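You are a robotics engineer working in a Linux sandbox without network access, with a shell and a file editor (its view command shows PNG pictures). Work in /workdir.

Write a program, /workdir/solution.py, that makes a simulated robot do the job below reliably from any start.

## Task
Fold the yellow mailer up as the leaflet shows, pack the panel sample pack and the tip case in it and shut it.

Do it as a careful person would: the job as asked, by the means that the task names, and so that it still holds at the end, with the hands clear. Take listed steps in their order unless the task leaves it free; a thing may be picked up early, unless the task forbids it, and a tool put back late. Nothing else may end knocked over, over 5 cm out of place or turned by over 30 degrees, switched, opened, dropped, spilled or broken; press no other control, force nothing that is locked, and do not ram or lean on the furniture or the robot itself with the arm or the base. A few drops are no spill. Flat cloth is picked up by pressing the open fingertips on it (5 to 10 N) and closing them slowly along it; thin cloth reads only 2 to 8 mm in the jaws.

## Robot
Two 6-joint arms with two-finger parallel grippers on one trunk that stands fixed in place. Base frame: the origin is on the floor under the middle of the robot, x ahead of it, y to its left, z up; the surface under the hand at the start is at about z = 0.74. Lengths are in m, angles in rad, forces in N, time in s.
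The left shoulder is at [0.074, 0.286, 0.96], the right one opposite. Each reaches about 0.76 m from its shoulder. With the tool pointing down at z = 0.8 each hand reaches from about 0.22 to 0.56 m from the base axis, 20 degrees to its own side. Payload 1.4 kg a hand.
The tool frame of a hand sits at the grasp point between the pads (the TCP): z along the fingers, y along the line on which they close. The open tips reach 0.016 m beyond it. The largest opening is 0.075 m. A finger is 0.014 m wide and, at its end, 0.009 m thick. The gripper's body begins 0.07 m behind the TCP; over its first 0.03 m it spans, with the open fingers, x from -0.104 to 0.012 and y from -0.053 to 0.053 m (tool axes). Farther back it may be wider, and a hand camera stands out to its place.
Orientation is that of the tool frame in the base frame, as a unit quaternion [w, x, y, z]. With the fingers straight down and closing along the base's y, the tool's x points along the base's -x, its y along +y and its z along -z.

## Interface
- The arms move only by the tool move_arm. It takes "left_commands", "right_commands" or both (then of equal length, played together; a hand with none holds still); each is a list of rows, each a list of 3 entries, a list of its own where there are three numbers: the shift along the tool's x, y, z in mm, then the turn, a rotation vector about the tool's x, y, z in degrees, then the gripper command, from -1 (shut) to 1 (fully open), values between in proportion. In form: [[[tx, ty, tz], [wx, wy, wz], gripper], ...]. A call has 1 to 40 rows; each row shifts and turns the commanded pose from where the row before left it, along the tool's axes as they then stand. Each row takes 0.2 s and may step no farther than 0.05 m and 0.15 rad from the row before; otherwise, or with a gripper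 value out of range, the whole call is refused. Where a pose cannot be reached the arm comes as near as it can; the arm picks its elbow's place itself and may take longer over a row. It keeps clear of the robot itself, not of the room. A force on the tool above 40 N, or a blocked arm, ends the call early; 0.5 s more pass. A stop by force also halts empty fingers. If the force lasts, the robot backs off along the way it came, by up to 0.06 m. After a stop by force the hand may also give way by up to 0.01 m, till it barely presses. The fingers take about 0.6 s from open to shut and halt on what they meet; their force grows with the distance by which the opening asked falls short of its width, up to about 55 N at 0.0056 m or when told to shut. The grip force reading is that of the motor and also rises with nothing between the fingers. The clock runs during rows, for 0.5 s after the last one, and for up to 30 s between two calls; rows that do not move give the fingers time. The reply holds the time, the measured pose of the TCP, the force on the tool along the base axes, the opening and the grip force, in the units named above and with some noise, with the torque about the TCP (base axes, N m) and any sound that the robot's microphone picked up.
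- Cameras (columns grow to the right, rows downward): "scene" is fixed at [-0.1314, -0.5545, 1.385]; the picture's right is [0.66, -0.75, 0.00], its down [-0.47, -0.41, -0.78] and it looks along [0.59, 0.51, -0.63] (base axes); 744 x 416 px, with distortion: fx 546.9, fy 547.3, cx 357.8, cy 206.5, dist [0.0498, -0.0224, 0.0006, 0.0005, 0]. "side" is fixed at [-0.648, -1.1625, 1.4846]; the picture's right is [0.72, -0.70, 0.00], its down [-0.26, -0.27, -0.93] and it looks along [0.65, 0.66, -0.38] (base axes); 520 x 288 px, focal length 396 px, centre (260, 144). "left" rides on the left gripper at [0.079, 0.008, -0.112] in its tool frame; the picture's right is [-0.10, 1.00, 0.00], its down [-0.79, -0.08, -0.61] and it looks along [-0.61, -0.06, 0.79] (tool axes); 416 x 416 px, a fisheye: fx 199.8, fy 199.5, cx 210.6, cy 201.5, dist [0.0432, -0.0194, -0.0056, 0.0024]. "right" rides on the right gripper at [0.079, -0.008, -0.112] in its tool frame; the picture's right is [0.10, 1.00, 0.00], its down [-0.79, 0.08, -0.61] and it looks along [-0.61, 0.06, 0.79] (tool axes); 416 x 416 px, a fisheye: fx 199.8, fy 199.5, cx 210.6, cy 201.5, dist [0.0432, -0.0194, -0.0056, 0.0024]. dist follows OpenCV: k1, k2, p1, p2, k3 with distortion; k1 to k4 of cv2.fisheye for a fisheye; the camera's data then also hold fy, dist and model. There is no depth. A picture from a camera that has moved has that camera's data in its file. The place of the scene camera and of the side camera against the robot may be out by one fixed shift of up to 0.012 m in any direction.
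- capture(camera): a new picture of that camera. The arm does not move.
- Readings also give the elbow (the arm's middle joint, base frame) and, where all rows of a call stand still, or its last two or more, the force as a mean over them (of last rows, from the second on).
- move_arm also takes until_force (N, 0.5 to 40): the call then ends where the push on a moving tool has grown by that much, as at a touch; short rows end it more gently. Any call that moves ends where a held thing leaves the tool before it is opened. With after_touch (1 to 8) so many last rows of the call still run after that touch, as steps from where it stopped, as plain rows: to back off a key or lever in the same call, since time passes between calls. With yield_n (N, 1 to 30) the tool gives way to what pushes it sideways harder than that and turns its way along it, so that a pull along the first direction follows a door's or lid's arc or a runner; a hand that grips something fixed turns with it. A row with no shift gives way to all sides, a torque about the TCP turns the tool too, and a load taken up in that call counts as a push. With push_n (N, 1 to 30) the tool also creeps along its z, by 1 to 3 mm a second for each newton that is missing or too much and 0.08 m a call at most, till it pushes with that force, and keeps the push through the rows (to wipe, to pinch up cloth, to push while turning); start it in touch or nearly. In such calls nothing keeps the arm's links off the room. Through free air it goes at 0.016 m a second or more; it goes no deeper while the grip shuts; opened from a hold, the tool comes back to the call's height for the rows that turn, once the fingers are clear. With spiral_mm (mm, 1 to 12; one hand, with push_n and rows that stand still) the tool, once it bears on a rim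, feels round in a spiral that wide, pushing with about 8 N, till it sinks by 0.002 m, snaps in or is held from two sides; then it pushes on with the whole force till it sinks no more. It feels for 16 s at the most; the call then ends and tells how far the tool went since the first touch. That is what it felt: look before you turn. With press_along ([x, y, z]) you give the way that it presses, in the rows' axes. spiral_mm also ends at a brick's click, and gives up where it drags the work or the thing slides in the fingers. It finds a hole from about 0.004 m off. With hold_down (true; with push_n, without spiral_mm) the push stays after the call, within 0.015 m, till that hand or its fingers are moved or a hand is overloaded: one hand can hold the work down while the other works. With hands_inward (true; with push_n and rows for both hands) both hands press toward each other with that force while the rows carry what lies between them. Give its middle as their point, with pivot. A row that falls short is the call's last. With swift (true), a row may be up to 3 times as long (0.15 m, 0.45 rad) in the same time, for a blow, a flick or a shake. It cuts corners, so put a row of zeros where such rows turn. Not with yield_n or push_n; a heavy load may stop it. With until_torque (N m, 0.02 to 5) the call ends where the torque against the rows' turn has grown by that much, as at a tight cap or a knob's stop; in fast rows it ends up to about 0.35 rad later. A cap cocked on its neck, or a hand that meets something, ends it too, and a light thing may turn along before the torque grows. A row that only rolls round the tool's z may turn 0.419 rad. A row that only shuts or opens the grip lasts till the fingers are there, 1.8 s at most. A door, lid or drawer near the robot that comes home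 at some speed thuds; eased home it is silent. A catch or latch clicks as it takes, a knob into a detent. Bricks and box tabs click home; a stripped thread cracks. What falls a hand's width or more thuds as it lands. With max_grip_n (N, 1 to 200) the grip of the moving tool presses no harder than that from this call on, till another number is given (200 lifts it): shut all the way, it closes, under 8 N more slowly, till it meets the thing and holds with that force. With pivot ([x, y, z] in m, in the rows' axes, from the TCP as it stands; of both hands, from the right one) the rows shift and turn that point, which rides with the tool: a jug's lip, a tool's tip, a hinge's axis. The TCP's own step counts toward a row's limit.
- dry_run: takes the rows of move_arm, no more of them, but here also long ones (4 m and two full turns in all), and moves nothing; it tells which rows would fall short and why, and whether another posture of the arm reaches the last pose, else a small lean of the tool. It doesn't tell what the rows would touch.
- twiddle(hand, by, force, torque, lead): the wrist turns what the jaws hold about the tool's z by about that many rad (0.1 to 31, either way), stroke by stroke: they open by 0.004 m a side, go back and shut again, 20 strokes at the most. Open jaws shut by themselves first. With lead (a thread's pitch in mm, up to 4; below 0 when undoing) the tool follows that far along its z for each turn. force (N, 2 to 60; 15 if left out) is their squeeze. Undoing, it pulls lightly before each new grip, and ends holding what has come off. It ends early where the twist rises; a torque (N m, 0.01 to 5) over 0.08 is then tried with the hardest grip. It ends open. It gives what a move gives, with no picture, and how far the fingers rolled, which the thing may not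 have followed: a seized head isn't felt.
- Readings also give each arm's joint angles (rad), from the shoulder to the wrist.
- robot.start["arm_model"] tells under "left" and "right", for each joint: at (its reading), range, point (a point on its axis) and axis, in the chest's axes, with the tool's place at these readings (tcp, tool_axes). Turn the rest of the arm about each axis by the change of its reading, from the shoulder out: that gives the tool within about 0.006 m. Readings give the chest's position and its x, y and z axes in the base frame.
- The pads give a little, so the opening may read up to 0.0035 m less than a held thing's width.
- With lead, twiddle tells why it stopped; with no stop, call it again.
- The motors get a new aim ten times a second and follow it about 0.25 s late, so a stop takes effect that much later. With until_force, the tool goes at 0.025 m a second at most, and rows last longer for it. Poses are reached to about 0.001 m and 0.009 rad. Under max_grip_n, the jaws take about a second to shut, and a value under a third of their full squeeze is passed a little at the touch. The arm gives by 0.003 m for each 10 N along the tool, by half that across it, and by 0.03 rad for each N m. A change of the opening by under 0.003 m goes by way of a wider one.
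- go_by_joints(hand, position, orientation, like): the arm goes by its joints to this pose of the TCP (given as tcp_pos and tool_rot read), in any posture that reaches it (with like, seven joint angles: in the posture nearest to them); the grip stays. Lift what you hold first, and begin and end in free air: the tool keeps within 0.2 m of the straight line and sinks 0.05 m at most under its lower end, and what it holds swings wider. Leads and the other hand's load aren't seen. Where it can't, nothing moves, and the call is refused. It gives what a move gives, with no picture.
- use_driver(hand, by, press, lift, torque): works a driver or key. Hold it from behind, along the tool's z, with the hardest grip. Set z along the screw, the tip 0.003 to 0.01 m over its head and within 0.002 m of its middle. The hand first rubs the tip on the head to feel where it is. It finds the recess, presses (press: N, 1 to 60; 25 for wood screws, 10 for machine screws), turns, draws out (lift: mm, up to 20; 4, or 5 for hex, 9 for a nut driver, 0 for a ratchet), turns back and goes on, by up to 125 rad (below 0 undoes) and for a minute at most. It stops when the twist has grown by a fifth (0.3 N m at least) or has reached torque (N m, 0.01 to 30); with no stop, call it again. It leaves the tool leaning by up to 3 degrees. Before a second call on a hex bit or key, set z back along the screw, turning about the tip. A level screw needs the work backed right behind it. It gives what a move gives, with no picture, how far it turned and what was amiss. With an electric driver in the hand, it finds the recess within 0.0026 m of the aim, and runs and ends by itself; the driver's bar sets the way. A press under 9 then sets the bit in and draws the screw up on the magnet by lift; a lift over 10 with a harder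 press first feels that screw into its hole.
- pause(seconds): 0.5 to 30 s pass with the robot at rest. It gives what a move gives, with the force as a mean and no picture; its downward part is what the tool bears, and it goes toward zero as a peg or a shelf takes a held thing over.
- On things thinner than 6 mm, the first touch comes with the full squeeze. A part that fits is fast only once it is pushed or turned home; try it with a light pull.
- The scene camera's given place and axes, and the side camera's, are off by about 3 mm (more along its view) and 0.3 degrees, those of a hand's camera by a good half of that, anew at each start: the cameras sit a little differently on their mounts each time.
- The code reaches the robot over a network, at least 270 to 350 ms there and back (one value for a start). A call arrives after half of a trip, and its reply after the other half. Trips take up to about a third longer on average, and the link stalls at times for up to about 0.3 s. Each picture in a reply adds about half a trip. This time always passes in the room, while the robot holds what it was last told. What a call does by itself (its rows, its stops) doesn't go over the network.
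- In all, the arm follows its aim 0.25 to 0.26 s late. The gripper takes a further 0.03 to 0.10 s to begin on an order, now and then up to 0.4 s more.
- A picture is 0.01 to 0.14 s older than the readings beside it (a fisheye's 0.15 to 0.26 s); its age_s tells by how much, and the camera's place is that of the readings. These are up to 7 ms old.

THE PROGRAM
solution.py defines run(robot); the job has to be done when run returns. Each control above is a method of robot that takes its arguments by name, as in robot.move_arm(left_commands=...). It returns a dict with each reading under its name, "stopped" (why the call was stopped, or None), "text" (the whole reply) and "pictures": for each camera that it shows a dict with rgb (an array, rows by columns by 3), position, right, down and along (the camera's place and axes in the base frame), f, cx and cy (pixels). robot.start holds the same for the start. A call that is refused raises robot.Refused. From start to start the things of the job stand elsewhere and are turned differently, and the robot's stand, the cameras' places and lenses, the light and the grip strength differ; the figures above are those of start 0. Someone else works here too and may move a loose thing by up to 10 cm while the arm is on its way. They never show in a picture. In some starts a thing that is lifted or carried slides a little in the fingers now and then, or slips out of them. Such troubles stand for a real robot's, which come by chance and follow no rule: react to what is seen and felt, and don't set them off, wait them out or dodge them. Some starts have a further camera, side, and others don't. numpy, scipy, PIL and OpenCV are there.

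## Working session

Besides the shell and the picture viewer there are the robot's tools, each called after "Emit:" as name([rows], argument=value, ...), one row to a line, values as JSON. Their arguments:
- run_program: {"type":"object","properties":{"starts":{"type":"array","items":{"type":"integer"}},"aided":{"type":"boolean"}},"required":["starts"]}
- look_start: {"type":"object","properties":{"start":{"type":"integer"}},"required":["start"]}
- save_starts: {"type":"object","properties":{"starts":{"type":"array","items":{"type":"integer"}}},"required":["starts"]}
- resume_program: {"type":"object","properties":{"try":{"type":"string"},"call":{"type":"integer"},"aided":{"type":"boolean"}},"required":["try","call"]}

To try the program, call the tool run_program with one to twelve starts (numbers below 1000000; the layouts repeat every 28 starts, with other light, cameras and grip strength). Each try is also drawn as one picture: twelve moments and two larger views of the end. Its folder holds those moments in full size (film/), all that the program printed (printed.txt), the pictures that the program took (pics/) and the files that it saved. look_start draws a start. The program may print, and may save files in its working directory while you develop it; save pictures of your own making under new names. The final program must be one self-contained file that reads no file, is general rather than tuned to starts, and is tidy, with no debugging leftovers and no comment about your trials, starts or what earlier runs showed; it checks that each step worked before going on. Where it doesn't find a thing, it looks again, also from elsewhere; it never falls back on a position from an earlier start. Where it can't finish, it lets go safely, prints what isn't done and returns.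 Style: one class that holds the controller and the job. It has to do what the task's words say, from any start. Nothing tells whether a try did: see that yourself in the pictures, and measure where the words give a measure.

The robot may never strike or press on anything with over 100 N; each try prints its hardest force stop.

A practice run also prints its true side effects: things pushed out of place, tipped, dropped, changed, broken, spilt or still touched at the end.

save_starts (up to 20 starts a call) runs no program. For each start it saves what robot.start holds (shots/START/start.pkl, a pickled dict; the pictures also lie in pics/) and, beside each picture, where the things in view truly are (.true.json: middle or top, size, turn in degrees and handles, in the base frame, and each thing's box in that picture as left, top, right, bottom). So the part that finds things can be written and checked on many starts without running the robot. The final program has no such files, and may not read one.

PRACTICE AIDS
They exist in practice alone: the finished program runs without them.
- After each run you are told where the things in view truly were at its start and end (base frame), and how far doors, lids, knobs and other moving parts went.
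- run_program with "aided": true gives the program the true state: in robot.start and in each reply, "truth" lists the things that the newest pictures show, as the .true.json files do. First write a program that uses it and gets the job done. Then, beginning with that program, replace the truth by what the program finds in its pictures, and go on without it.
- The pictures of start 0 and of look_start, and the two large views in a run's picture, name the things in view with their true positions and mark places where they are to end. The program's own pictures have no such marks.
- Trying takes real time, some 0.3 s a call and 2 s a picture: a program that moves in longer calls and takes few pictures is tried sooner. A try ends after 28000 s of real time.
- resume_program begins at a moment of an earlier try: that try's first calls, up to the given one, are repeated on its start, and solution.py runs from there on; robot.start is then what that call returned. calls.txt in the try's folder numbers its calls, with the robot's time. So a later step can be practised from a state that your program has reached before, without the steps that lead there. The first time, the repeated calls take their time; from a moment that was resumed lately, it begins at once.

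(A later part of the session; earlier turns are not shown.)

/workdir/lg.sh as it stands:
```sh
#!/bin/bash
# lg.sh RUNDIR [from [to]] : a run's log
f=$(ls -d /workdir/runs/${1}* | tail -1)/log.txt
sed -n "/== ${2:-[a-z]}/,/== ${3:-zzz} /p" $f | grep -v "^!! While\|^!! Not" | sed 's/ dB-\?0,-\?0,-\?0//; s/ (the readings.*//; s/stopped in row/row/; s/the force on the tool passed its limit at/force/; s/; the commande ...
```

```bash
cd /workdir; echo 24; ./lg.sh 082_start24 fbw | cut -c1-170 | head -34; echo 19; ./lg.sh 082_start19 rrw | cut -c1-170
```

```text
24
== fbw call 141 t 278
astride w11.6 g3 #148 48,-51,28 ln0,0 F2,-1,0 dB-1,10,0 tilt4 B=3 F=73
front w2.3 g50 #151 49,-51,22 ln0,-1 F3,0,2 dB-1,4,0 F=88
placed w2.3 g50 #157 50,-57,22 ln0,-2 F1,0,3 
room book 9 [ 333. -183.  742.  -80.] #157 
pinned w0.0 g38 #166 -59,96,1 ln-40,19 F-9,0,19 B=1
swing106 w2.3 g50 #168 53,53,126 ln-1,17 F1,-7,7 dB2,49,2 tilt84 B=84 F=24
swing112 w2.3 g50 #170 53,59,125 ln-1,18 F1,-7,12 dB1,53,2 tilt87 B=87
swing118 w2.3 g50 #172 53,66,125 ln-1,19 F0,-6,14 dB2,56,2 tilt90 B=90 F=20
swing124 w2.3 g50 #174 53,73,124 ln-1,19 F-1,-5,22 dB1,59,2 tilt94 B=94 F=17
left w2.3 g50 #178 51,122,107 ln0,9 F-1,1,8 dB0,88,2 tilt127 B=126 F=-29
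swing130 w2.3 g50 #180 50,134,96 ln0,8 F1,-2,7 dB0,94,2 tilt135 B=135 F=-38
swing152 w2.3 g50 #182 49,168,68 ln0,6 F0,2,13 dB-1,115,2 tilt167 be+=-5 B=141 lid=26 F=-72
swing115 w2.3 g50 #185 50,106,107 ln0,7 F0,7,3 dB2,71,1 tilt127 be+=0 B=126 lid=11 F=-30
swing85 w2.3 g50 #188 48,77,93 ln0,-14 F1,7,8 dB0,47,1 tilt135 B=135 F=-60
swing55 w2.3 g50 #190 45,36,89 ln0,-33 F2,6,9 dB-2,13,1 tilt135 F=-79
swing30 w2.3 g50 #192 48,-27,78 ln0,-15 F3,7,20 dB1,-55,1 tilt145 o+=-2 B=139 F=-74
swing6 w2.3 g50 #194 56,-100,26 ln-1,6 F-1,2,6 dB7,-147,1 tilt154 be+=-12 B=142 lid=64 F=-110
placed w2.3 g50 #197 50,47,26 ln-1,6 F-1,2,6 dB1,-0,0 tilt155 be+=-14
  SHORT#198 right row 1 (row 1: the arm can't take that pose from this posture; short by 0.0 m and 0.07 rad)
== ffw call 202 t 433
room front -90 [ 147. -222.  742.  -84.] #202 tilt170 be+=-1 o+=-0 B=126 lid=43 F=-60
  SHORT#203 left  row 18 (row 18: the arm would meet the robot's body; short by 0.033 m and 0.07 rad)
== ffw2 call 207 t 445
room front -102 [ 139. -260.  742.  -76.] #207 dB1,1,0 tilt167 B=131 lid=37
  SHORT#208 left  row 19 (row 19: the arm would meet the robot's body; short by 0.014 m and 0.017 rad)
== ffw3 call 212 t 457
room front -99 [ 137. -262.  742.  -77.] #212 tilt166 B=134 lid=33 be-=-2
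  SHORT#213 left  row 19 (row 19: the arm would meet the robot's body; short by 0.017 m and 0.035 rad)
== end call 217 t 470
19
== rrw call 330 t 723
placed w2.5 g55 #335 -37,-56,26 ln-27,-6 F0,1,2 
room roll 17 [375.  94. 741. -87.] #335 
ear w1.5 g55 #346 -85,33,39 ln0,-26 F0,1,2 be-=90
trim w1.5 g55 #353 -86,23,30 ln1,-38 F-2,-15,29 B=86
under w0.0 g39 #359 196,-10,13 ln44,-38 F2,-1,2 dB-2,-1,0 tilt11 o-=10
back down w1.5 g55 #364 -87,24,29 ln0,-39 F-2,-17,27 dB-1,-1,-1 tilt5 o+=12 t+=7 i+=6 B=92 o-=2
raised w0.0 g39 #366 141,-8,84 ln43,-39 F2,-3,2 o+=55 B=88 be-=92
upright w60.2 g0 #368 91,-7,84 ln36,-37 F3,-3,2 dB-3,-2,-3 o+=89 t+=5 i+=4
over w42.1 g0 #371 89,-4,48 ln23,-35 F3,-1,3 dB-6,-4,-6 t+=87 i+=8 be+=94 be-=96
wrapped w32.2 g1 #374 86,-4,19 ln0,-34 F1,0,3 dB-6,-4,-6 fe+=90 t+=96 i+=58 be+=89
pinched w9.3 g54 #377 81,-1,18 ln-1,-35 F-6,4,2 dB-4,-1,-5 t+=70 i+=108
seated w0.0 g39 #391 86,-8,64 ln-1,-34 F4,-8,20 dB1,4,1 be-=92
 end #394 B=90
== rlw call 394 t 850
wall w8.1 g55 #403 85,-5,36 ln-1,-33 F4,-5,1 i+=110
placed w8.3 g55 #412 85,-7,35 ln0,-32 F3,0,2 be-=87
room roll 18 [ 398.   -1.  741. -129.] #412 
under w0.1 g42 #418 -193,-10,15 ln-45,-39 F-4,4,-2 dB6,1,0 tilt11 
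back down w8.3 g56 #423 87,-6,33 ln0,-33 F4,-3,14 t-=8 i-=7 o-=15
raised w0.1 g42 #425 -139,-8,88 ln-45,-39 F-3,2,0 o-=59
upright w59.9 g0 #427 -91,-8,88 ln-37,-37 F-3,1,-1 fe-=90 i-=5 o-=90 be-=90
over w41.6 g0 #430 -89,-4,51 ln-23,-35 F-3,2,0 t-=82 i-=9
wrapped w32.0 g1 #433 -88,-1,25 ln0,-35 F0,0,4 t-=98 i-=49
pinched w8.6 g54 #436 -85,-1,22 ln0,-35 F1,-2,10 t+=68 t-=70 i-=111
  #438 heard: click, click
seated w0.0 g43 #450 -84,-7,60 ln0,-33 F1,-8,21 i+=113 t-=93 i-=87
 end #453 
== ptc call 453 t 966
room pack 12 [ 401.   -1.  741. -128.] #453 
picked w24.9 g27 #467 -317,-8,5 ln26,-1 F-2,5,0 o+=52 t+=53 i+=65
down w24.9 g27 #478 -346,-75,7 ln26,5 F5,-5,0 
== ptc2 call 481 t 1026
room pack 25 [ 365.  -21.  741. -145.] #481 
picked w24.9 g27 #489 -345,-75,7 ln26,5 F0,0,-1 
down w24.7 g27 #498 4,33,22 ln28,-19 F4,-5,11 t+=44 i+=67 B=86 lid=-2
== ptc3 call 508 t 1072
 end #510 
== psp call 510 t 1075
room pack 25 [ 367.  -25.  741. -144.] #510 
picked w43.3 g27 #519 -291,-154,7 ln6,-8 F0,0,-2 
down w43.3 g27 #530 4,-13,22 ln10,0 F0,-4,1 tilt3 
packed [  4. -11.] #536 
 end #536 
== frw call 536 t 1117
wall w8.6 g55 #543 -86,-7,35 ln0,-33 F0,-2,3 
placed w8.6 g55 #547 -85,-6,35 ln0,-33 F0,-1,6 
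room wing 27 [ 360.  -19.  741. -125.] #547 
wing90 w48.0 g0 #553 85,53,98 ln53,6 F7,-1,0 dB-4,-0,-1 t+=52 w+=83
pinched w4.7 g4 #557 59,63,99 ln54,6 F1,4,0 dB-8,3,1 w+=172
 end #561 w+=97
== ftf call 561 t 1165
placed w8.6 g55 #566 -84,-7,36 ln0,-32 F-3,-5,5 
room tuck 21 [ 391.  -59.  741. -105.] #566 
  SHORT#574 left  row 2 (row 2: joint 4 at its end; short by 0.005 m and 0.035 rad)
  SHORT#575 left  row 1 (row 1: joint 4 at its end; short by 0.006 m and 0.0 rad)
== ftf2 call 576 t 1196
wall w8.6 g55 #584 -83,-8,34 ln0,-33 F-2,-1,0 t-=91 i-=90
placed w8.6 g55 #588 -85,-8,34 ln0,-33 F-1,-1,2 
room tuck 30 [391. -58. 741. -99.] #588 
lid w1.9 g54 #599 -63,62,111 ln-66,4 F-2,0,3 
tuck w0.0 g31 #616 13,42,176 ln22,-46 F0,3,12 dB-3,-7,-5 lid=1 w-=4 tuck=55
 end #624 w-=1 tuck=30
== ftf3 call 624 t 1270
room tuck 18 [ 383.  -58.  741. -102.] #624 
lid w2.3 g55 #633 -64,60,111 ln-66,2 F0,2,-2 tuck=28
tuck w0.0 g31 #650 20,21,154 ln20,-39 F1,-1,2 dB1,-3,-1 tuck=115
 end #658 tuck=66
== flw call 658 t 1322
wall w8.7 g55 #667 -86,-15,35 ln0,-40 F0,-2,3 lid=-1
placed w8.7 g55 #672 -87,-16,35 ln1,-39 F-1,-5,6 
room wing 16 [371. -59. 741. -95.] #672 
  STOP#678 row 1 (right hand): the held thing left the tool
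wall w1.7 g55 #681 84,-16,35 ln0,-40 F1,0,0 o+=14 t+=72 F=87 i+=88 w+=82
  SHORT#688 right row 3 (row 3: the arm would meet the robot's body; short by 0.011 m and 0.0 rad)
== flw2 call 689 t 1388
room wing 22 [376. -54. 741. -94.] #689 dB3,1,2 o+=26 t+=46 i+=59 t-=88 w+=78
wall w1.8 g55 #698 90,-17,34 ln-1,-41 F-3,2,4 dB4,-1,-1 o+=11 t+=68 i+=91 w+=82
  SHORT#700 right row 2 (row 2: the arm would meet the robot's body; short by 0.003 m and 0.0 rad)
== flw3 call 701 t 1409
room wing 27 [377. -57. 741. -92.] #701 dB11,0,2 fe+=76 o+=14 t+=54 i+=66
wall w1.8 g55 #710 90,-17,33 ln-2,-39 F-2,1,3 dB3,-5,-1 fe+=90 o+=8 t+=59 i+=79
  SHORT#712 right row 4 (row 4: the arm would meet the robot's body; short by 0.006 m and 0.0 rad)
== end call 713 t 1427
```

```bash
cd /workdir; echo 23; ./lg.sh 082_start23 rfw | cut -c1-170 | grep -v "^roll\|^swing"; echo 2;  ./lg.sh 082_start2 fm | cut -c1-170; echo 3; ./lg.sh 082_start3 fm | cut -c1-170
```

```text
23
== rfw call 81 t 197
down w60.0 g0 #89 35,-113,-1 ln1,-2 F1,-1,24 
shut w58.3 g8 #91 34,-114,-1 ln1,-2 F2,-1,24 
 end #101 
== rfw2 call 101 t 231
down w62.6 g0 #111 36,-117,-1 ln0,-2 F0,0,19 
shut w52.4 g4 #113 37,-117,0 ln0,-2 F3,-3,18 
 end #123 F=23
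== rfw3 call 123 t 264
down w58.9 g0 #133 37,-114,-1 ln0,-2 F5,-1,18 
shut w53.2 g5 #135 36,-112,-1 ln0,-2 F1,-1,20 
  STOP#142 row 2 (right hand): force 40 N
== fbw call 146 t 301
  STOP#153 row 4 (right hand): force 40 N
== fbw2 call 158 t 340
astride w11.9 g2 #165 -50,-53,23 ln0,0 F0,-2,0 dB-1,8,0 tilt4 F=74 B=3
front w2.2 g60 #168 -49,-53,21 ln0,-1 F0,2,-1 dB-1,2,1 tilt3 F=86
placed w2.2 g60 #174 -50,-52,19 ln0,-1 F1,-3,3 tilt2 F=88
astride w11.7 g0 #185 48,-51,18 ln0,0 F1,-2,1 dB-1,6,1 tilt4 F=76
front w2.7 g7 #188 48,-52,20 ln0,-1 F1,2,-2 dB-1,2,1 tilt5 F=84
placed w2.7 g6 #194 48,-54,20 ln1,-1 F0,0,3 tilt5 
room book -0 [ 314. -108.  741.  -75.] #194 tilt5 
pinned w0.1 g46 #202 -59,98,4 ln-40,19 F-11,0,19 tilt6 B=6
left w3.3 g9 #208 53,73,117 ln0,15 F0,-1,9 dB3,61,2 tilt95 
placed w2.5 g61 #227 51,-51,29 ln0,3 F2,-4,3 tilt14 
 end #231 F=37
== ffw call 231 t 544
  SHORT#236 left  row 3 (row 3: the arm would meet the robot's body; short by 0.009 m and 0.0 rad)
== ffw2 call 240 t 582
  SHORT#244 left  row 3 (row 3: the arm would meet the robot's body; short by 0.007 m and 0.0 rad)
== ffw3 call 248 t 623
  SHORT#252 left  row 3 (row 3: the arm would meet the robot's body; short by 0.007 m and 0.0 rad)
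== end call 256 t 661
2
== fm call 0 t 0
gauge [ 5.8 -2.4 -2.1  0. ] box [ 392.2 -153.6  742.1 -148. ] {'tip case': array([ 733.4, -101.5]), 'sample pack': array([544
 end #45 
== ct call 45 t 108
stage sample pack -50 -> 26 [575.  60.] #45 
picked w43.0 g29 #51 -269,-151,8 ln36,-35 F2,-2,1 
down w43.0 g28 #59 -270,-85,11 ln-2,-45 F3,-4,1 
stage tip case -80 -> 21 [ 470. -480.] #62 
picked w24.8 g26 #69 -285,121,8 ln45,-17 F-5,1,2 
down w24.8 g27 #75 118,284,8 ln25,-43 F1,-2,3 
 end #78 
== rfw call 78 t 188
down w58.9 g0 #88 -35,-114,-3 ln0,-2 F1,-1,23 
shut w56.4 g4 #90 -35,-113,-3 ln-1,-2 F1,-1,24 
roll w55.5 g11 #92 -36,-111,11 ln0,12 F2,-2,21 F=14
roll w55.0 g7 #94 -36,-108,27 ln-1,27 F1,1,19 F=30
roll w40.1 g0 #96 -37,-99,37 ln-2,41 F-1,5,13 F=12
 end #100 
== rfw2 call 100 t 219
down w61.6 g0 #108 -36,-117,-2 ln-1,-2 F1,1,18 
shut w52.3 g4 #110 -35,-116,-3 ln0,-3 F-2,-3,18 dB1,-3,0 
roll w52.2 g9 #112 -36,-111,11 ln-1,11 F2,0,22 dB1,-3,0 F=25
roll w52.4 g8 #114 -36,-108,25 ln-1,26 F-2,3,20 dB1,-3,0 F=40
roll w50.9 g9 #116 -37,-101,39 ln-1,41 F2,6,18 dB1,-3,0 F=55
 end #120 F=24
== rfw3 call 120 t 248
down w58.4 g0 #129 -36,-112,-2 ln0,-2 F-2,-2,17 F=20
shut w52.5 g4 #131 -36,-111,-2 ln0,-3 F1,-1,16 
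roll w52.1 g9 #133 -35,-107,10 ln-1,11 F1,-1,22 F=33
roll w51.3 g9 #135 -36,-104,25 ln-1,26 F2,3,21 F=50
roll w48.5 g9 #137 -36,-97,37 ln-2,41 F-3,8,17 F=65
 end #141 F=31
== fbw call 141 t 278
astride w11.6 g3 #148 48,-51,28 ln0,0 F2,-1,0 dB-1,10,0 tilt4 B=3 F=73
front w2.3 g50 #151 49,-51,22 ln0,-1 F3,0,2 dB-1,4,0 F=88
placed w2.3 g50 #157 50,-57,22 ln0,-2 F1,0,3 
room book 9 [ 333. -183.  742.  -80.] #157 
pinned w0.0 g38 #166 -59,96,1 ln-40,19 F-9,0,19 B=1
swing106 w2.3 g50 #168 53,53,126 ln-1,17 F1,-7,7 dB2,49,2 tilt84 B=84 F=24
swing112 w2.3 g50 #170 53,59,125 ln-1,18 F1,-7,12 dB1,53,2 tilt87 B=87
swing118 w2.3 g50 #172 53,66,125 ln-1,19 F0,-6,14 dB2,56,2 tilt90 B=90 F=20
swing124 w2.3 g50 #174 53,73,124 ln-1,19 F-1,-5,22 dB1,59,2 tilt94 B=94 F=17
left w2.3 g50 #178 51,122,107 ln0,9 F-1,1,8 dB0,88,2 tilt127 B=126 F=-29
swing130 w2.3 g50 #180 50,134,96 ln0,8 F1,-2,7 dB0,94,2 tilt135 B=135 F=-38
swing152 w2.3 g50 #182 49,168,68 ln0,6 F0,2,13 dB-1,115,2 tilt167 be+=-5 B=141 lid=26 F=-72
swing115 w2.3 g50 #185 50,106,107 ln0,7 F0,7,3 dB2,71,1 tilt127 be+=0 B=126 lid=11 F=-30
swing85 w2.3 g50 #188 48,77,93 ln0,-14 F1,7,8 dB0,47,1 tilt135 B=135 F=-60
swing55 w2.3 g50 #190 45,36,89 ln0,-33 F2,6,9 dB-2,13,1 tilt135 F=-79
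swing30 w2.3 g50 #192 48,-27,78 ln0,-15 F3,7,20 dB1,-55,1 tilt145 o+=-2 B=139 F=-74
swing6 w2.3 g50 #194 56,-100,26 ln-1,6 F-1,2,6 dB7,-147,1 tilt154 be+=-12 B=142 lid=64 F=-110
placed w2.3 g50 #197 50,47,26 ln-1,6 F-1,2,6 dB1,-0,0 tilt155 be+=-14
  SHORT#198 right row 1 (row 1: the arm can't take that pose from this posture; short by 0.0 m and 0.07 rad)
== ffw call 202 t 433
room front -90 [ 147. -222.  742.  -84.] #202 tilt170 be+=-1 o+=-0 B=126 lid=43 F=-60
  SHORT#203 left  row 18 (row 18: the arm would meet the robot's body; short by 0.033 m and 0.07 rad)
== ffw2 call 207 t 445
room front -102 [ 139. -260.  742.  -76.] #207 dB1,1,0 tilt167 B=131 lid=37
  SHORT#208 left  row 19 (row 19: the arm would meet the robot's body; short by 0.014 m and 0.017 rad)
== ffw3 call 212 t 457
room front -99 [ 137. -262.  742.  -77.] #212 tilt166 B=134 lid=33 be-=-2
  SHORT#213 left  row 19 (row 19: the arm would meet the robot's body; short by 0.017 m and 0.035 rad)
== end call 217 t 470
3
== fm call 0 t 0
gauge [ 9.4  5.4 -0.8  1. ] box [ 350.6 -340.4  740.8 -142. ] {'tip case': array([626.2, -72.4]), 'sample pack': array([441.8
 end #35 
== ct call 35 t 89
stage sample pack -105 -> -29 [500. -15.] #35 
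picked w42.9 g28 #42 -269,-190,6 ln8,0 F-5,1,2 
  STOP#43 row 5 (right hand): the held thing left the tool
== ct2 call 48 t 134
stage sample pack -104 -> -29 [500. -15.] #50 
picked w43.0 g28 #58 -267,-190,7 ln8,0 F-6,1,2 
down w43.0 g28 #66 -318,-165,8 ln-1,-8 F8,-1,0 
nudged w0.0 g45 #75 -367,-3,3 ln49,-23 F-6,2,6 
stage sample pack -36 -> -1 [530. -15.] #77 
picked w44.1 g29 #83 -318,-165,6 ln7,-1 F7,0,1 
down w44.1 g29 #90 -341,-146,11 ln7,-1 F10,0,1 
stage tip case -85 -> -13 [590. -75.] #93 
picked w25.0 g28 #101 -347,-65,8 ln39,31 F-1,1,0 
down w25.1 g29 #109 -360,-60,19 ln30,-42 F5,-2,11 
  SHORT#110 right row 1 (row 1: the arm can't take that pose from this posture; short by 0.0 m and 0.052 rad)
== ct3 call 114 t 260
stage tip case -52 -> -12 [590. -75.] #114 
picked w24.9 g28 #121 -360,-58,7 ln30,-29 F-2,0,1 
down w24.9 g27 #127 -358,-60,16 ln29,-31 F6,0,6 
stage sample pack -38 -> -0 [530. -15.] #130 
picked w45.3 g28 #138 -339,-148,6 ln13,-1 F5,1,10 
down w45.3 g28 #145 -342,-146,8 ln14,-2 F8,-1,0 
stage tip case -65 -> -12 [590. -75.] #148 
picked w25.1 g28 #154 -358,-64,7 ln37,-36 F3,-1,5 
down w24.9 g26 #162 -354,-62,11 ln34,-38 F5,-2,8 
  SHORT#163 right row 1 (row 1: the arm can't take that pose from this posture; short by 0.0 m and 0.07 rad)
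== end call 169 t 382
```

```bash
cd /workdir; cat lg.sh; cat src/g_pack.py
```

```text
#!/bin/bash
# lg.sh RUNDIR [from [to]] : a run's log
f=$(ls -d /workdir/runs/${1}* | tail -1)/log.txt
sed -n "/== ${2:-[a-z]}/,/== ${3:-zzz} /p" $f | grep -v "^!! While\|^!! Not" | sed 's/ dB-\?0,-\?0,-\?0//; s/ (the readings.*//; s/stopped in row/row/; s/the force on the tool passed its limit at/force/; s/; the commanded pose.*//; s/ (1 is at the shoulder)//' | cut -c1-${W:-125}

    # ------------------------------------------------------------------ the items

    @staticmethod
    def item_grips(name, plain):
        """Poses of a hand that takes an item, in the item's frame, and how awkward they are. Plain ones fit into the box."""
        reach = ITEMS[name][0] / 2 - 14
        ways = (lattice((0, 180), 0, (10, 18, 26), 0) if plain else
                lattice((0, 180), reach * np.array([0, -.4, .4, 1]), np.arange(-15, 46, 7.5), (-14, -7, 0, 7, 14))).reshape(-1, 4)
        return (np.array([planar(0, 0, 0, flip) @ tool((offset, 0, 7), 0, (lean, across)) for flip, offset, lean, across in ways]),
                np.abs(ways[:, 1:]) @ (.15, .08, .5))

    def best_grip(self, name, plain, *skip, hands=HAND):
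        """The best way to take an item where it lies: room, hand and grip."""
        grips, awkward = self.item_grips(name, plain)
        poses, choices = self.items[name] @ grips, []
        for side in hands:
            room = np.minimum.reduce([self.ease(side, poses), self.ease(side, raised(poses, 50)) + 6,
                                      2 * self.hand_room(side, poses, ITEMS[name][1] + 20, name, *skip) + 2])
            best = np.argmax(np.minimum(room, 22) - awkward - 20 * (room < 2))
            choices.append((min(room[best], 22) - awkward[best] - 20 * (room[best] < 2), side, room[best], grips[best]))
        _, side, room, grip = max(choices)
        return room, side, grip

    def spot_merit(self, name, poses, busy):
        """How well an item would lie at each pose: out of the way, on the table and easy to take."""
        outline = apply(poses, lattice((-.5, 0, .5), (-.5, .5), 0).reshape(-1, 3) * ITEMS[name])
        merit = np.minimum.reduce([self.mapped(busy, outline) - 15, self.mapped(self.support, outline) - 5,
                                   self.room(outline) - 8, self.item_room(outline, name) - 22]).min(-1)
        likely = merit > -60
        reach = [self.ease(side, poses[likely] @ grip) for side in HAND for grip in self.item_grips(name, True)[0]]
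        merit[likely] = np.minimum(merit[likely], 2 * np.max(reach, 0) - 16)
        return merit

    def distances(self, points):
        """A map of the distance to the nearest of some points."""
        free = np.ones(MAP_SIZE[::-1], bool)
        cells = np.clip(np.rint((points.reshape(-1, 3)[:, :2] - MAP_CORNER) / MAP_STEP), 0, np.array(MAP_SIZE) - 1).astype(int)
        free[cells[:, 1], cells[:, 0]] = False
        taken = ndimage.binary_closing(~free, iterations=4) | ~free
        return (ndimage.distance_transform_edt(~taken) - ndimage.distance_transform_edt(taken)) * MAP_STEP

    def work_area(self):
        """Points of the table that the blank will sweep while it is being folded."""
        items, state, self.items = self.items, self.state.copy(), {}
        routes = [self.route(side, grip_pose("front", end), lambda places: self.fitness("book", 1, places))
                  for side in HAND for end in HAND if self.ease(side, self.box() @ grip_pose("front", end)) > 3]
        places = [state[BOX], *min(routes, key=lambda route: route[0], default=(0, 0, []))[2]]
        points, place = [apply(planar(*place), self.footprint(1)) for place in places], places[-1]
        grid = lattice(np.arange(255, 480, 15), np.arange(-400, 140, 20), place[2], np.arange(-130, -49, 10)).reshape(-1, 4)
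        for step, side in (("book", 1), ("ears", -1), ("ears", 1), ("roll", 1), ("roll", -1)):
            place = grid[np.argmin(self.fitness(step, side, grid)[1] + .15 * np.linalg.norm(wrap(grid - place) * (1, 1, 0, 2), axis=1))]
            flaps = lattice(np.arange(-235, 236, 15), np.arange(-70, 71, 14), 0).reshape(-1, 3)
            points.append(apply(planar(*place), self.footprint(1) if step == "book" else flaps))
            self.state[FOLD + INDEX["back"]] = 62
        self.items, self.state = items, state
        return np.vstack(points)

    def find_items(self):
        """Look over the whole table for items whose place is not known."""
        for side, pose in self.viewpoints():
            if set(ITEMS) <= set(self.items) | self.packed:
                return
            self.park(-side)
            self.travel(side, pose, 75)
            self.note_items([self.snap(side)])
        if not set(ITEMS) <= set(self.items) | self.packed:
            raise Mishap("an item is not in sight")

    def sight_item(self, side, name):
        """Correct an item's place from a new picture. Gives how far it was off."""
        before = self.items.pop(name)
        found = self.find_item(self.snap(side), name, before)
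        if not found:
            raise Mishap(f"the {name} is not where it was")
        self.items[name] = found[0] @ planar(0, 0, 0, 180 * (abs(wrap(heading(found[0]) - heading(before))) > 90))
        return self.apart(before, self.items[name])

    def pick(self, name, side, grip):
        self.park(-side)
        self.let_go(side)
        self.travel(side, raised(self.items[name] @ grip @ frame(place=(0, 0, -50)), 20), min(ITEMS[name][1] + 26, 75))
        if self.sight_item(side, name) > 30:
            raise Mishap(f"the {name} has moved")
        goal = self.items[name] @ grip
        self.move(side, raised(goal, 25), goal)
        self.settle(side, goal, 1.5)
        self.stay(side, 7, 0, max_grip_n=30)
        self.holding[side] = name, goal
        self.note("picked", side)
        if self.holds(side):
            self.move(side, raised(goal, 45))
        if not self.holds(side):
            raise Mishap(f"the {HAND[side]} hand missed the {name}")

    def holds(self, side):
        return -7 < self.width(side) - ITEMS[self.holding[side][0]][1] < 5

    def set_down(self, side, goal, back, spread):
        """Lower the item in hand to a pose, open the jaws by `spread` and draw them back."""
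        name = self.holding[side][0]
        self.move(side, goal @ frame(place=(0, 0, -20)), step=12)
        self.settle(side, goal @ frame(place=(0, 0, -20)), 1.5)
        self.move(side, goal, step=6)
        self.note("down", side)
        del self.holding[side]
        self.stay(side, 4, ITEMS[name][1] + spread, max_grip_n=200)
        self.rebase(side)
        self.move(side, self.true_pose(side) @ frame(place=(0, 0, -back)), step=15)

    def stage(self, name, busy):
        """If an item is in the way or hard to take, put it somewhere better. Tells whether it was moved."""
        self.find_items()
        merit, plans = self.spot_merit(name, self.items[name][None], busy)[0] - 30 * (self.best_grip(name, True)[0] < 3), []
        if merit >= 0:
            return False
        if self.best_grip(name, False)[0] < 3:
            self.rake(name)
            return True
        places = lattice(np.arange(200, 620, 15), np.arange(-480, 320, 15), self.state[BOX][2], np.arange(0, 360, 20)).reshape(-1, 4)
        spots = planar(*places[(self.mapped(busy, places) > -40) & (self.mapped(self.support, places) > 15)].T)
        merits = np.minimum(self.spot_merit(name, spots, busy), 25) - np.linalg.norm(spots[:, :3, 3] - self.items[name][:3, 3], axis=1) / 50
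        for side in HAND:
            room, _, grip = self.best_grip(name, False, hands=[side])
            order = [index for index in np.argsort(-merits)[:3000] if merits[index] > merit + 12 and room >= 3]
            for index in np.array(order, int)[self.ease(side, spots[order] @ grip) > 6][:200]:
                if self.hand_room(side, spots[index] @ grip, ITEMS[name][1] + 16, name) > 4:
                    plans.append((merits[index] + min(room, 10), side, grip, spots[index]))
                    break
        if plans:
            self.note("stage %s %.0f -> %.0f %s" % (name, merit, max(plans)[0], max(plans)[3][:2, 3]))
            _, side, grip, spot = max(plans)
            self.pick(name, side, grip)
            self.travel(side, raised(spot @ grip, 50))
            self.items[name] = spot
            self.set_down(side, raised(spot @ grip, 1), 60, 16)
            self.sight_item(side, name)
        return bool(plans)

    def rake(self, name):
        """Push an item that cannot be taken to where it can."""
        size, (grips, awkward) = np.array(ITEMS[name]), self.item_grips(name, False)
        rim = np.vstack([lattice(np.linspace(-.8, .8, 5), (-1, 1), 0).reshape(-1, 3), [(-1, 0, 0), (1, 0, 0)]])
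        worth = lambda poses: np.max([np.minimum(self.ease(side, poses[:, None] @ grips), 25) - awkward for side in HAND], (0, 2))
        side = self.nudge(self.items[name], rim * size / 2, np.trunc(rim), (0, 0, 0), np.hypot(*size[:2]) / 3.5, worth, size[2])
        self.sight_item(side, name)

    def clear_table(self):
        """Put the items where the folding will not disturb them."""
        self.find_items()
        busy = self.distances(self.work_area())
        for _ in range(2):
            if not any([self.stage(name, busy) for name in sorted(ITEMS, key=lambda name: self.items[name][0, 3])]):
                break
        self.cleared = True

    def inside(self, name):
        """Whether an item lies on the box's floor, within its walls."""
        corners = apply(inverse(self.box()) @ self.items[name], lattice((-.5, .5), (-.5, .5), 0).reshape(-1, 3) * ITEMS[name])
        return bool((np.abs(corners[:, :2]) < (86, 59)).all())

    def pack(self, name):
        self.find_items()
        if self.inside(name):
            return self.packed.add(name)
        room, side, grip = self.best_grip(name, True, "mailer")
        if room < 3:
            room, side, grip = self.best_grip(name, False, "mailer")
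        pose = self.items[name] @ grip
        hand = apply(pose, np.vstack(self.hand_parts(side, 60)))
        self.bring("pack", side, avoid=np.vstack([hand, np.linspace(*self.linkage(side, pose)[1:], 6) - 30 * UP]))
        for side in HAND:
            self.park(side)
        room, side, grip = self.best_grip(name, True)
        if room < 3 and self.stage(name, self.distances(apply(self.box(), self.footprint(1))) - 70):
            return
        tip, tilt = BERTHS[name]
        berths = frame(turn((np.radians(tilt), 0, 0)), tip) @ planar(0, 0, -7, (0, 180)) @ grip
        berth = berths[np.argmax(np.minimum(*[self.ease(side, self.box() @ berths @ frame(place=(0, 0, -back))) for back in (0, 90)]))]
        self.pick(name, side, grip)
        self.rise(side, 100)
        self.approach(side, self.box() @ berth @ frame(place=(0, 0, -92)), 0)
        if not self.holds(side):
            raise Mishap(f"the {name} has slipped out")
        self.items[name] = self.box() @ planar(tip[0], tip[1], CARD, 0)
        self.set_down(side, self.box() @ berth, 105, 8)
        self.stay(side, 3, 75)
        self.watch(side)
        self.sight_item(side, name)
        self.note("packed %s" % (inverse(self.box()) @ self.items[name])[:2, 3].round())
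        if self.inside(name):
            self.packed.add(name)
```

```bash
cd /workdir; cat src/e_plan.py | sed -n '1,165p'
```

```text
    # ------------------------------------------------------------------ the table and what is on it

    def bare_table(self, shot):
        """Pixels of the even surface that surrounds the flat blank."""
        shade = np.log(cv2.GaussianBlur(shot["rgb"], (0, 0), 1.0) + 8)
        ring = (self.edge_point + 20 * self.edge_normal)[self.edge_cut]
        seeds = self.project(shot, apply(inverse(self.camera(shot)) @ self.box(), ring[self.panel_at(ring) < 0]))
        seeds = seeds[~self.lookup(shot["hidden"] | shot["card"], seeds)]
        if len(seeds) < 30:
            return np.zeros(shot["card"].shape, bool)
        self.table_colour.setdefault(shot["side"], np.median(self.lookup(shot["rgb"], seeds), 0))
        shade -= np.median(self.lookup(shade, seeds), 0)
        bright = shade.mean(2)
        slope = np.hypot(cv2.Sobel(bright, -1, 1, 0), cv2.Sobel(bright, -1, 0, 1)) / 8
        even = (np.abs(bright) < .4) & (np.abs(shade - bright[..., None]).max(2) < .05) & (slope < .022) & ~shot["hidden"]
        labels = ndimage.label(ndimage.binary_opening(even, np.ones((3, 3))))[0]
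        votes = np.bincount(self.lookup(labels * (np.abs(bright) < .15), seeds), minlength=labels.max() + 1)
        votes[0] = 0
        return ndimage.binary_dilation(votes[labels] > .12 * votes.max(), iterations=2)

    def map_table(self, shots):
        """Find the table's extent, the walls around it and the clutter on it."""
        cells = lattice(*(np.arange(size) for size in MAP_SIZE), 0)[:, :, 0].swapaxes(0, 1) * MAP_STEP
        cells += (*MAP_CORNER, self.state[BOX][2])
        bare, looks = np.zeros((2, *cells.shape[:2]))
        for shot in shots:
            camera = self.camera(shot)
            steep = camera[2, 3] - cells[..., 2] > .42 * np.linalg.norm(cells - camera[:3, 3], axis=-1)
            pixels = self.project(shot, apply(inverse(camera), cells))
            bare += self.lookup(self.bare_table(shot), pixels) & steep
            looks += ~self.lookup(shot["hidden"], pixels) & steep
        free = bare > .3 * looks
        own = ndimage.binary_dilation(self.panel_at(apply(inverse(self.box()), cells)) >= 0, iterations=3)
        own |= self.item_room(cells) < 22
        labels = ndimage.label(ndimage.binary_opening(free | own, iterations=2))[0]
        free &= labels == np.bincount(labels[own]).argmax()
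        hull = cv2.convexHull(cv2.findNonZero(ndimage.binary_opening(free, iterations=2).astype("u1")))
        table = cv2.fillConvexPoly(np.zeros(free.shape, "u1"), hull, 1) > 0
        corners = cv2.approxPolyDP(hull, 3, True)[:, 0] * MAP_STEP + MAP_CORNER
        self.walls = []
        for a, b in zip(corners, np.roll(corners, -1, 0)):
            normal = np.array([b[1] - a[1], a[0] - b[0]]) / np.linalg.norm(b - a)
            normal *= np.sign(normal @ (a - corners.mean(0)))
            if np.linalg.norm(b - a) > 150 and all(normal @ (a - arm["points"][0, :2]) > 60 for arm in self.arms.values()):
                self.walls.append((normal, normal @ a))
        signed = lambda mask: (ndimage.distance_transform_edt(mask) - ndimage.distance_transform_edt(~mask)) * MAP_STEP
        blocked = ndimage.binary_erosion(table, iterations=3) & ~free & ~own
        self.support, self.clutter = signed(table), signed(~ndimage.binary_opening(blocked, np.ones((2, 2))))

    def mapped(self, layer, points):
        return self.lookup(layer, (points[..., :2] - MAP_CORNER) / MAP_STEP)

    def room(self, points):
        """Free space round points: to the walls, and to clutter, which is taken to be the higher the larger it is."""
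        gap = self.mapped(self.clutter, points)
        gap = np.maximum(gap, points[..., 2] - self.state[BOX][2] - 50 + 2 * np.minimum(gap, 0))
        for normal, offset in self.walls:
            gap = np.minimum(gap, offset - points[..., :2] @ normal)
        return gap

    def item_room(self, points, skip=None):
        gap = np.full(points.shape[:-1], 300.0)
        for name, pose in self.items.items():
            if name != skip and name not in self.packed:
                beyond = np.abs(apply(inverse(pose), points)) - np.array(ITEMS[name]) * (.5, .5, 1)
                gap = np.minimum(gap, np.linalg.norm(np.maximum(beyond, 0), axis=-1) + np.minimum(beyond[..., :2].max(-1), 0))
        return gap

    def ease(self, side, poses):
        """How far (about mm) each pose is from the arm's limits, the robot's own body and the room."""
        angles, elbow, wrist = self.linkage(side, poses)
        joints, (low, high) = self.postures(side, poses), self.arms[side]["range"].T
        limits = np.degrees(np.minimum(np.minimum(joints - low, high - joints).min(-1) - .05, (angles[..., 2] - .3) / 2))
        parts = self.hand_parts(side, 50)
        points = np.vstack([parts[1][4:], parts[3][4:]] + [(part + part[np.arange(8) ^ 4]) / 2 for part in parts[4:]] + parts[4:])
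        points = apply(poses, np.unique(points, axis=0))
        body = np.maximum(points[..., 0] - 175, points[..., 2] - 857).min(-1)
        body = np.minimum(body, np.linalg.norm(points[..., :2] - self.arms[side]["points"][0, :2], axis=-1).min(-1) - 70)
        table = points[..., 2].min(-1) - self.state[BOX][2] - 8
        room = np.minimum(self.room(points).min(-1) - 12, np.minimum(self.room(wrist), self.room(elbow)) - 70)
        return np.minimum.reduce([2 * limits, body, 3 * table, room])

    def footprint(self, every=4):
        frames = self.panel_frames(self.state)
        return np.vstack([self.folded(frames, self.edge_owner[::every], self.edge_point[::every]),
                          self.folded(frames, self.face_owner[::every], self.face_point[::every])])

    def hand_room(self, side, poses, opening, *skip):
        """Least distance from a hand at each of the poses to the card, the items and the other hand."""
        parts = self.hand_parts(-side, self.opening[-side])
        cloud = [apply(self.true_pose(-side), np.vstack(parts + [part.mean(0) for part in parts]))]
        if "mailer" in skip:
            cloud[0] += 1e3
        else:
            cloud.append(apply(self.box(), self.footprint(1)))
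        block = lattice(np.linspace(-.5, .5, 7), (-.5, 0, .5), (.3, 1)).reshape(-1, 3)
        held = self.holding.get(side, (None,))[0]
        cloud += [apply(pose, block * ITEMS[name]) for name, pose in self.items.items() if name not in (*skip, held)]
        x, y, z = np.moveaxis((np.vstack(cloud) - poses[..., None, :3, 3]) @ poses[..., :3, :3], -1, 0)
        up = np.clip((TIP - z) / 84, 0, 1)
        gaps = [np.maximum.reduce([low - x, x - high, np.abs(y) - half, back - z, z - ahead]) for low, high, half, back, ahead in (
            (-7 - 78 * up, 7 + 5 * up, opening / 2 + 9 + 14 * up, -68, TIP), (-104, 12, 53, -100, -68),
            (-76, -12, 32, -215, -100), (-20, 96, 22, -138, -105), *[(-56, 56, 24, -15, 35)] * (held in ITEMS))]
        return np.minimum.reduce(gaps).min(-1)

    def fitness(self, step, side, places, avoid=None):
        """How much room a step has with the box at each of the places (x, y, z, yaw), and what that costs."""
        boxes = planar(*places.T)
        keys = [(side * hand, tool((side * x, y, z), 90 + side * (facing - 90), (side * lean[0], lean[1])))
                for hand, (x, y, z), facing, lean in STEPS[step]]
        points = [self.footprint()] + [apply(pose, (0, 0, TIP)) for _, pose in keys]
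        points = apply(boxes, np.vstack(points + [lattice((-214, 214), (110, 165), 20).reshape(-1, 3)] * (step == "book")))
        floor = apply(boxes, lattice((-75, 75), (-40, 85 if step == "book" else 45), 0).reshape(-1, 3))
        room = np.minimum.reduce([self.ease(hand, boxes @ pose) for hand, pose in keys]
                                 + [self.room(points).min(1) - 6, self.mapped(self.support, floor).min(1) + 8])
        if avoid is not None:
            room = np.minimum(room, cKDTree(avoid).query(points, distance_upper_bound=90)[0].min(1).clip(0, 90) / 2 - 20)
        return room, 3 * np.maximum(22 - room, 0) + 25 * np.maximum(6 - room, 0) + 4 * np.maximum(20 - self.item_room(points).min(1), 0)

    def route(self, side, hold, judge):
        """The cheapest way to slide the box, held by one hand, to a place that `judge` likes: cost, room there, places."""
        start = self.state[BOX]
        axes = [np.arange(start[0] % 15 + 210, 520, 15), np.arange(start[1] % 20 - 440, 160, 20), start[3] % 10 + np.arange(-270, 90, 10)]
        places = lattice(axes[0], axes[1], start[2], axes[2])[:, :, 0]
        node = np.unravel_index(np.linalg.norm(np.concatenate([places[..., :2] - start[:2], wrap(places[..., 3:] - start[3])], -1), axis=-1).argmin(), places.shape[:3])
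        boxes = planar(*np.moveaxis(places, -1, 0))
        ease = self.ease(side, boxes @ hold)
        open_ = ease >= min(2, ease[node])
        points = apply(boxes[open_], self.footprint())
        toll = np.full(ease.shape, np.inf)
        toll[open_] = (2 + np.maximum(8 - ease[open_], 0) + 1.5 * np.maximum(14 - self.room(points).min(1), 0)
                       + .3 * np.maximum(12 - self.item_room(points).min(1), 0) + .1 * np.maximum(120 - points[..., 0].min(1), 0))
        away = np.abs(places[..., 3] + 90)
        room, end = np.full(ease.shape, -100.0), 3000 + 10 * away
        room[open_ & (away < 66)], end[open_ & (away < 66)] = judge(places[open_ & (away < 66)])
        total = end = np.where(open_, end, np.inf)
        for _ in range(50):
            total = np.minimum(end, ndimage.minimum_filter(total + toll, 3, mode=("nearest", "nearest", "wrap")))
        way, cost = [], total[node]
        while total[node] < end[node] and len(way) < 50:
            around = (node + lattice(*[(0, -1, 1)] * 3).reshape(-1, 3)) % ease.shape
            around = around[np.abs(around - node)[:, :2].max(1) < 2]
            node = tuple(around[(total + toll)[tuple(around.T)].argmin()])
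            way.append(places[node])
        return cost, room[node], way

    # ------------------------------------------------------------------ finding things

    def item_colours(self, shot, name):
        """Pixels in the colour of an item's case, and how much each pixel looks like its white label (-1 to 1)."""
        red, green, blue = (shot["rgb"] / self.table_colour[shot["side"]]).transpose(2, 0, 1)
        reddish = (red > 1.4 * green + .05) & (green - blue < .3 * (red - blue))
        case = reddish if name == "tip case" else (np.maximum(red, green) < .75) & ~reddish
        return case & ~shot["hidden"], np.clip((blue - 1.15) / .35, -1, 1) * ~shot["hidden"]

    def find_item(self, shot, name, near=None):
        """Pose of an item that lies on the table (near a pose, if given) and a score of up to 1; or None."""
        case, white = self.item_colours(shot, name)
        fine = [cv2.resize(image.astype("f4"), None, fx=4, fy=4) for image in (2 * case - 1, white)]
        camera, table, size = self.camera(shot), self.state[BOX][2], np.array(ITEMS[name])
        along = np.linspace(-.8, .8, 7)
        rim = np.vstack([lattice(along, (-1, 1), 0).reshape(-1, 3), lattice((-1, 1), along[::2], 0).reshape(-1, 3)])
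        outward, border = np.trunc(rim), (rim * (.425, .35, 0) + UP) * size
```

```bash
cd /workdir; sed -i 's|^f=.*|d=/workdir/runs/$1; [ -d $d ] \|\| d=$(ls -d $d* \| tail -1); f=$d/log.txt|' lg.sh; ./lg.sh 082_start2 fm; cat mv.py | head -40; cat mock.py
```

```text
== fm call 0 t 0
gauge [11.7 -2.8 -1.7 -0.4] box [ 252.3 -270.2  741.7  -96.6] {'tip case': array([ 438.8, -112.2]), 'sample pack': array([316
 end #44 
== ct call 44 t 104
stage sample pack -105 -> -17 [ 560. -285.] #44 
  SHORT#46 right row 14 (row 14: the arm would meet the other arm; short by 0.019 m and 0.07 rad)
== ct2 call 50 t 130
stage sample pack -105 -> -17 [ 560. -285.] #50 
  SHORT#51 right row 14 (row 14: the arm would meet the other arm; short by 0.016 m and 0.052 rad)
== ct3 call 55 t 147
stage sample pack -105 -> -17 [ 560. -285.] #55 
  SHORT#56 right row 14 (row 14: the arm would meet the other arm; short by 0.018 m and 0.07 rad)
== end call 60 t 162
"map views: mv.py RUN mark"
from hx import *
def load(path,mark):
    m=pickle.load(open(path+'/marks.pkl','rb'))[mark]; d=Dev.__new__(Dev); d.__dict__.update(copy.deepcopy(m['d'])); d.build_card_model(); d.m=m; d.robot=types.SimpleNamespace(ang=m['ang'],things=m['things'],n=m['n']); return d
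def draw(d,boxes=(),k=2):
    im=np.zeros(d.clutter.shape+(3,),'u1'); im[d.support>0]=(90,120,100); im[d.clutter<0]=(200,200,200); im=cv2.resize(im,None,fx=k,fy=k,interpolation=0)
    px=lambda q:np.int32(((np.asarray(q)[...,:2]-MAP_CORNER)/MAP_STEP+.5)*k)
    for n,o in d.walls: t=np.array([-n[1],n[0]]); cv2.line(im,px(n*o+t*2000),px(n*o-t*2000),(255,0,255))
    for nm,P in d.items.items(): cv2.fillPoly(im,[px(apply(P,np.array([(1,1,0),(-1,1,0),(-1,-1,0),(1,-1,0)])*ITEMS[nm]/2))],(255,0,0) if nm[0]=='t' else (0,0,255))
    for st,col in ((d.state,(255,220,0)),*boxes):
        F=d.panel_frames(st)
        for i,pn in enumerate(PANELS.values()): cv2.polylines(im,[px(apply(d.box(st)@F[i],np.c_[pn[3],np.zeros(len(pn[3]))]))],True,col)
    cv2.line(im,px((165,-440)),px((165,440)),(0,255,255))
    return np.ascontiguousarray(im.transpose(1,0,2)[::-1,::-1])
def tile(T,n=3):
    while len(T)%n: T.append(T[0]*0)
    cv2.imwrite('v/a.png',np.vstack([np.hstack(T[i:i+n]) for i in range(0,len(T),n)])[...,::-1])
if __name__=='__main__':
    T=[]
    for mark in sys.argv[2:]:
      for p in sorted(glob.glob(f'runs/{sys.argv[1]}*')):
        d=load(p,mark); T.append(draw(d)); o=p[5:]+' '+mark
        for nm,P in d.items.items():
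            t=d.m['things']['tip case' if nm[0]=='t' else 'panel sample pack']; g=getattr(d,'gauge',np.zeros(4))
            o+=f" {nm} {P[:2,3]+g[:2]-np.array(t['centre'][:2])*1000} {(np.degrees(np.arctan2(P[1,0],P[0,0]))-t['yaw']+90)%180-90:.0f}"
        print(o,[(round(np.degrees(np.arctan2(n[1],n[0]))),round(v)) for n,v in d.walls])
    tile(T)
"dry run of the whole job with perfect moves: mock.py RUNDIR MARK [start] [until]"
from hx import *
class Mock:
    def __init__(s,d): s.d=d; s.n=0; s.things={}; s.ang={}; s.pose={k:d.forward(k,d.joints(k)) for k in HAND}
    def move_arm(s,left_commands=None,right_commands=None,**kw):
        d=s.d; side=-1 if left_commands else 1; r=dict(d.reading); r['stopped']=None; r={k:v for k,v in r.items() if 'reach' not in k}; s.n+=1; worst=0
        q=d.joints(side); s.pose[side]=d.command[side]
        rows=left_commands or right_commands
        for t,w,g in rows:
            assert np.linalg.norm(t)<=50 and np.radians(np.linalg.norm(w))<=.15,(t,w)
        q,miss=d.posture(side,d.command[side],0)
        if miss>2: r['out of reach']=1; print('  short',side,round(miss),[f.name for f in traceback.extract_stack()[-6:-2]])
        full=np.array(r[HAND[side]+'_joint angles'],float); full[JOINTS]=q; r[HAND[side]+'_joint angles']=full
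        st=[f for f in traceback.extract_stack()]; names=[f.name for f in st]
        h=d.holding.get(side,(None,))[0]; w=2.7
        if 'grip_wall' in names or h=='wall': w=9
        if 'lever_front' in names: w=55
        if 'pick' in names: w=ITEMS[s.item][1]
        if h in ITEMS: w=ITEMS[h][1]
        r[HAND[side]+'_gripper_width']=max(d.opening[side],w)/1000; return r
    def pause(s,seconds): return s.d.reading
class M(Dev):
    def look(s,side): return 1
    def sight_item(s,side,name): return 0
    def pick(s,name,*a): s.robot.item=name; super().pick(name,*a)
    def nudge(s,*a):
        print('nudge',super().nudge(*a)); raise SystemExit
    def note(s,tag='',side=None,*a):
        if not side: print('   ',tag,'cpu%.0f'%time.process_time())
    hist=[]
    def mark(s,n):
        LOG.write(n+' ')
        if n in ('ct','rfw','ffw','flfe','frfe','rlw','ptc','psp','ftf','flw','sl','end'): s.hist.append((s.state.copy(),dict(s.items)))
    def tell(s,*a): pass
    def save(s): pass
    def carry(s,side,way): print('    carry',side,s.holding[side],way[-1].round()); super().carry(side,way)
if __name__=='__main__':
    m=pickle.load(open(f'runs/{sys.argv[1]}/marks.pkl','rb'))[sys.argv[2]]; d=M.__new__(M); d.__dict__.update(dict(holding={},packed=set(),explored=True,cleared=False)); d.__dict__.update(m['d']); d.build_card_model(); d.robot=Mock(d)
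    d.go(*sys.argv[3:])
    from mv import draw,tile
    T=[]
    for st,it in d.hist: d.state,d.items=st,it; T.append(draw(d))
    tile(T[:12],4)
```

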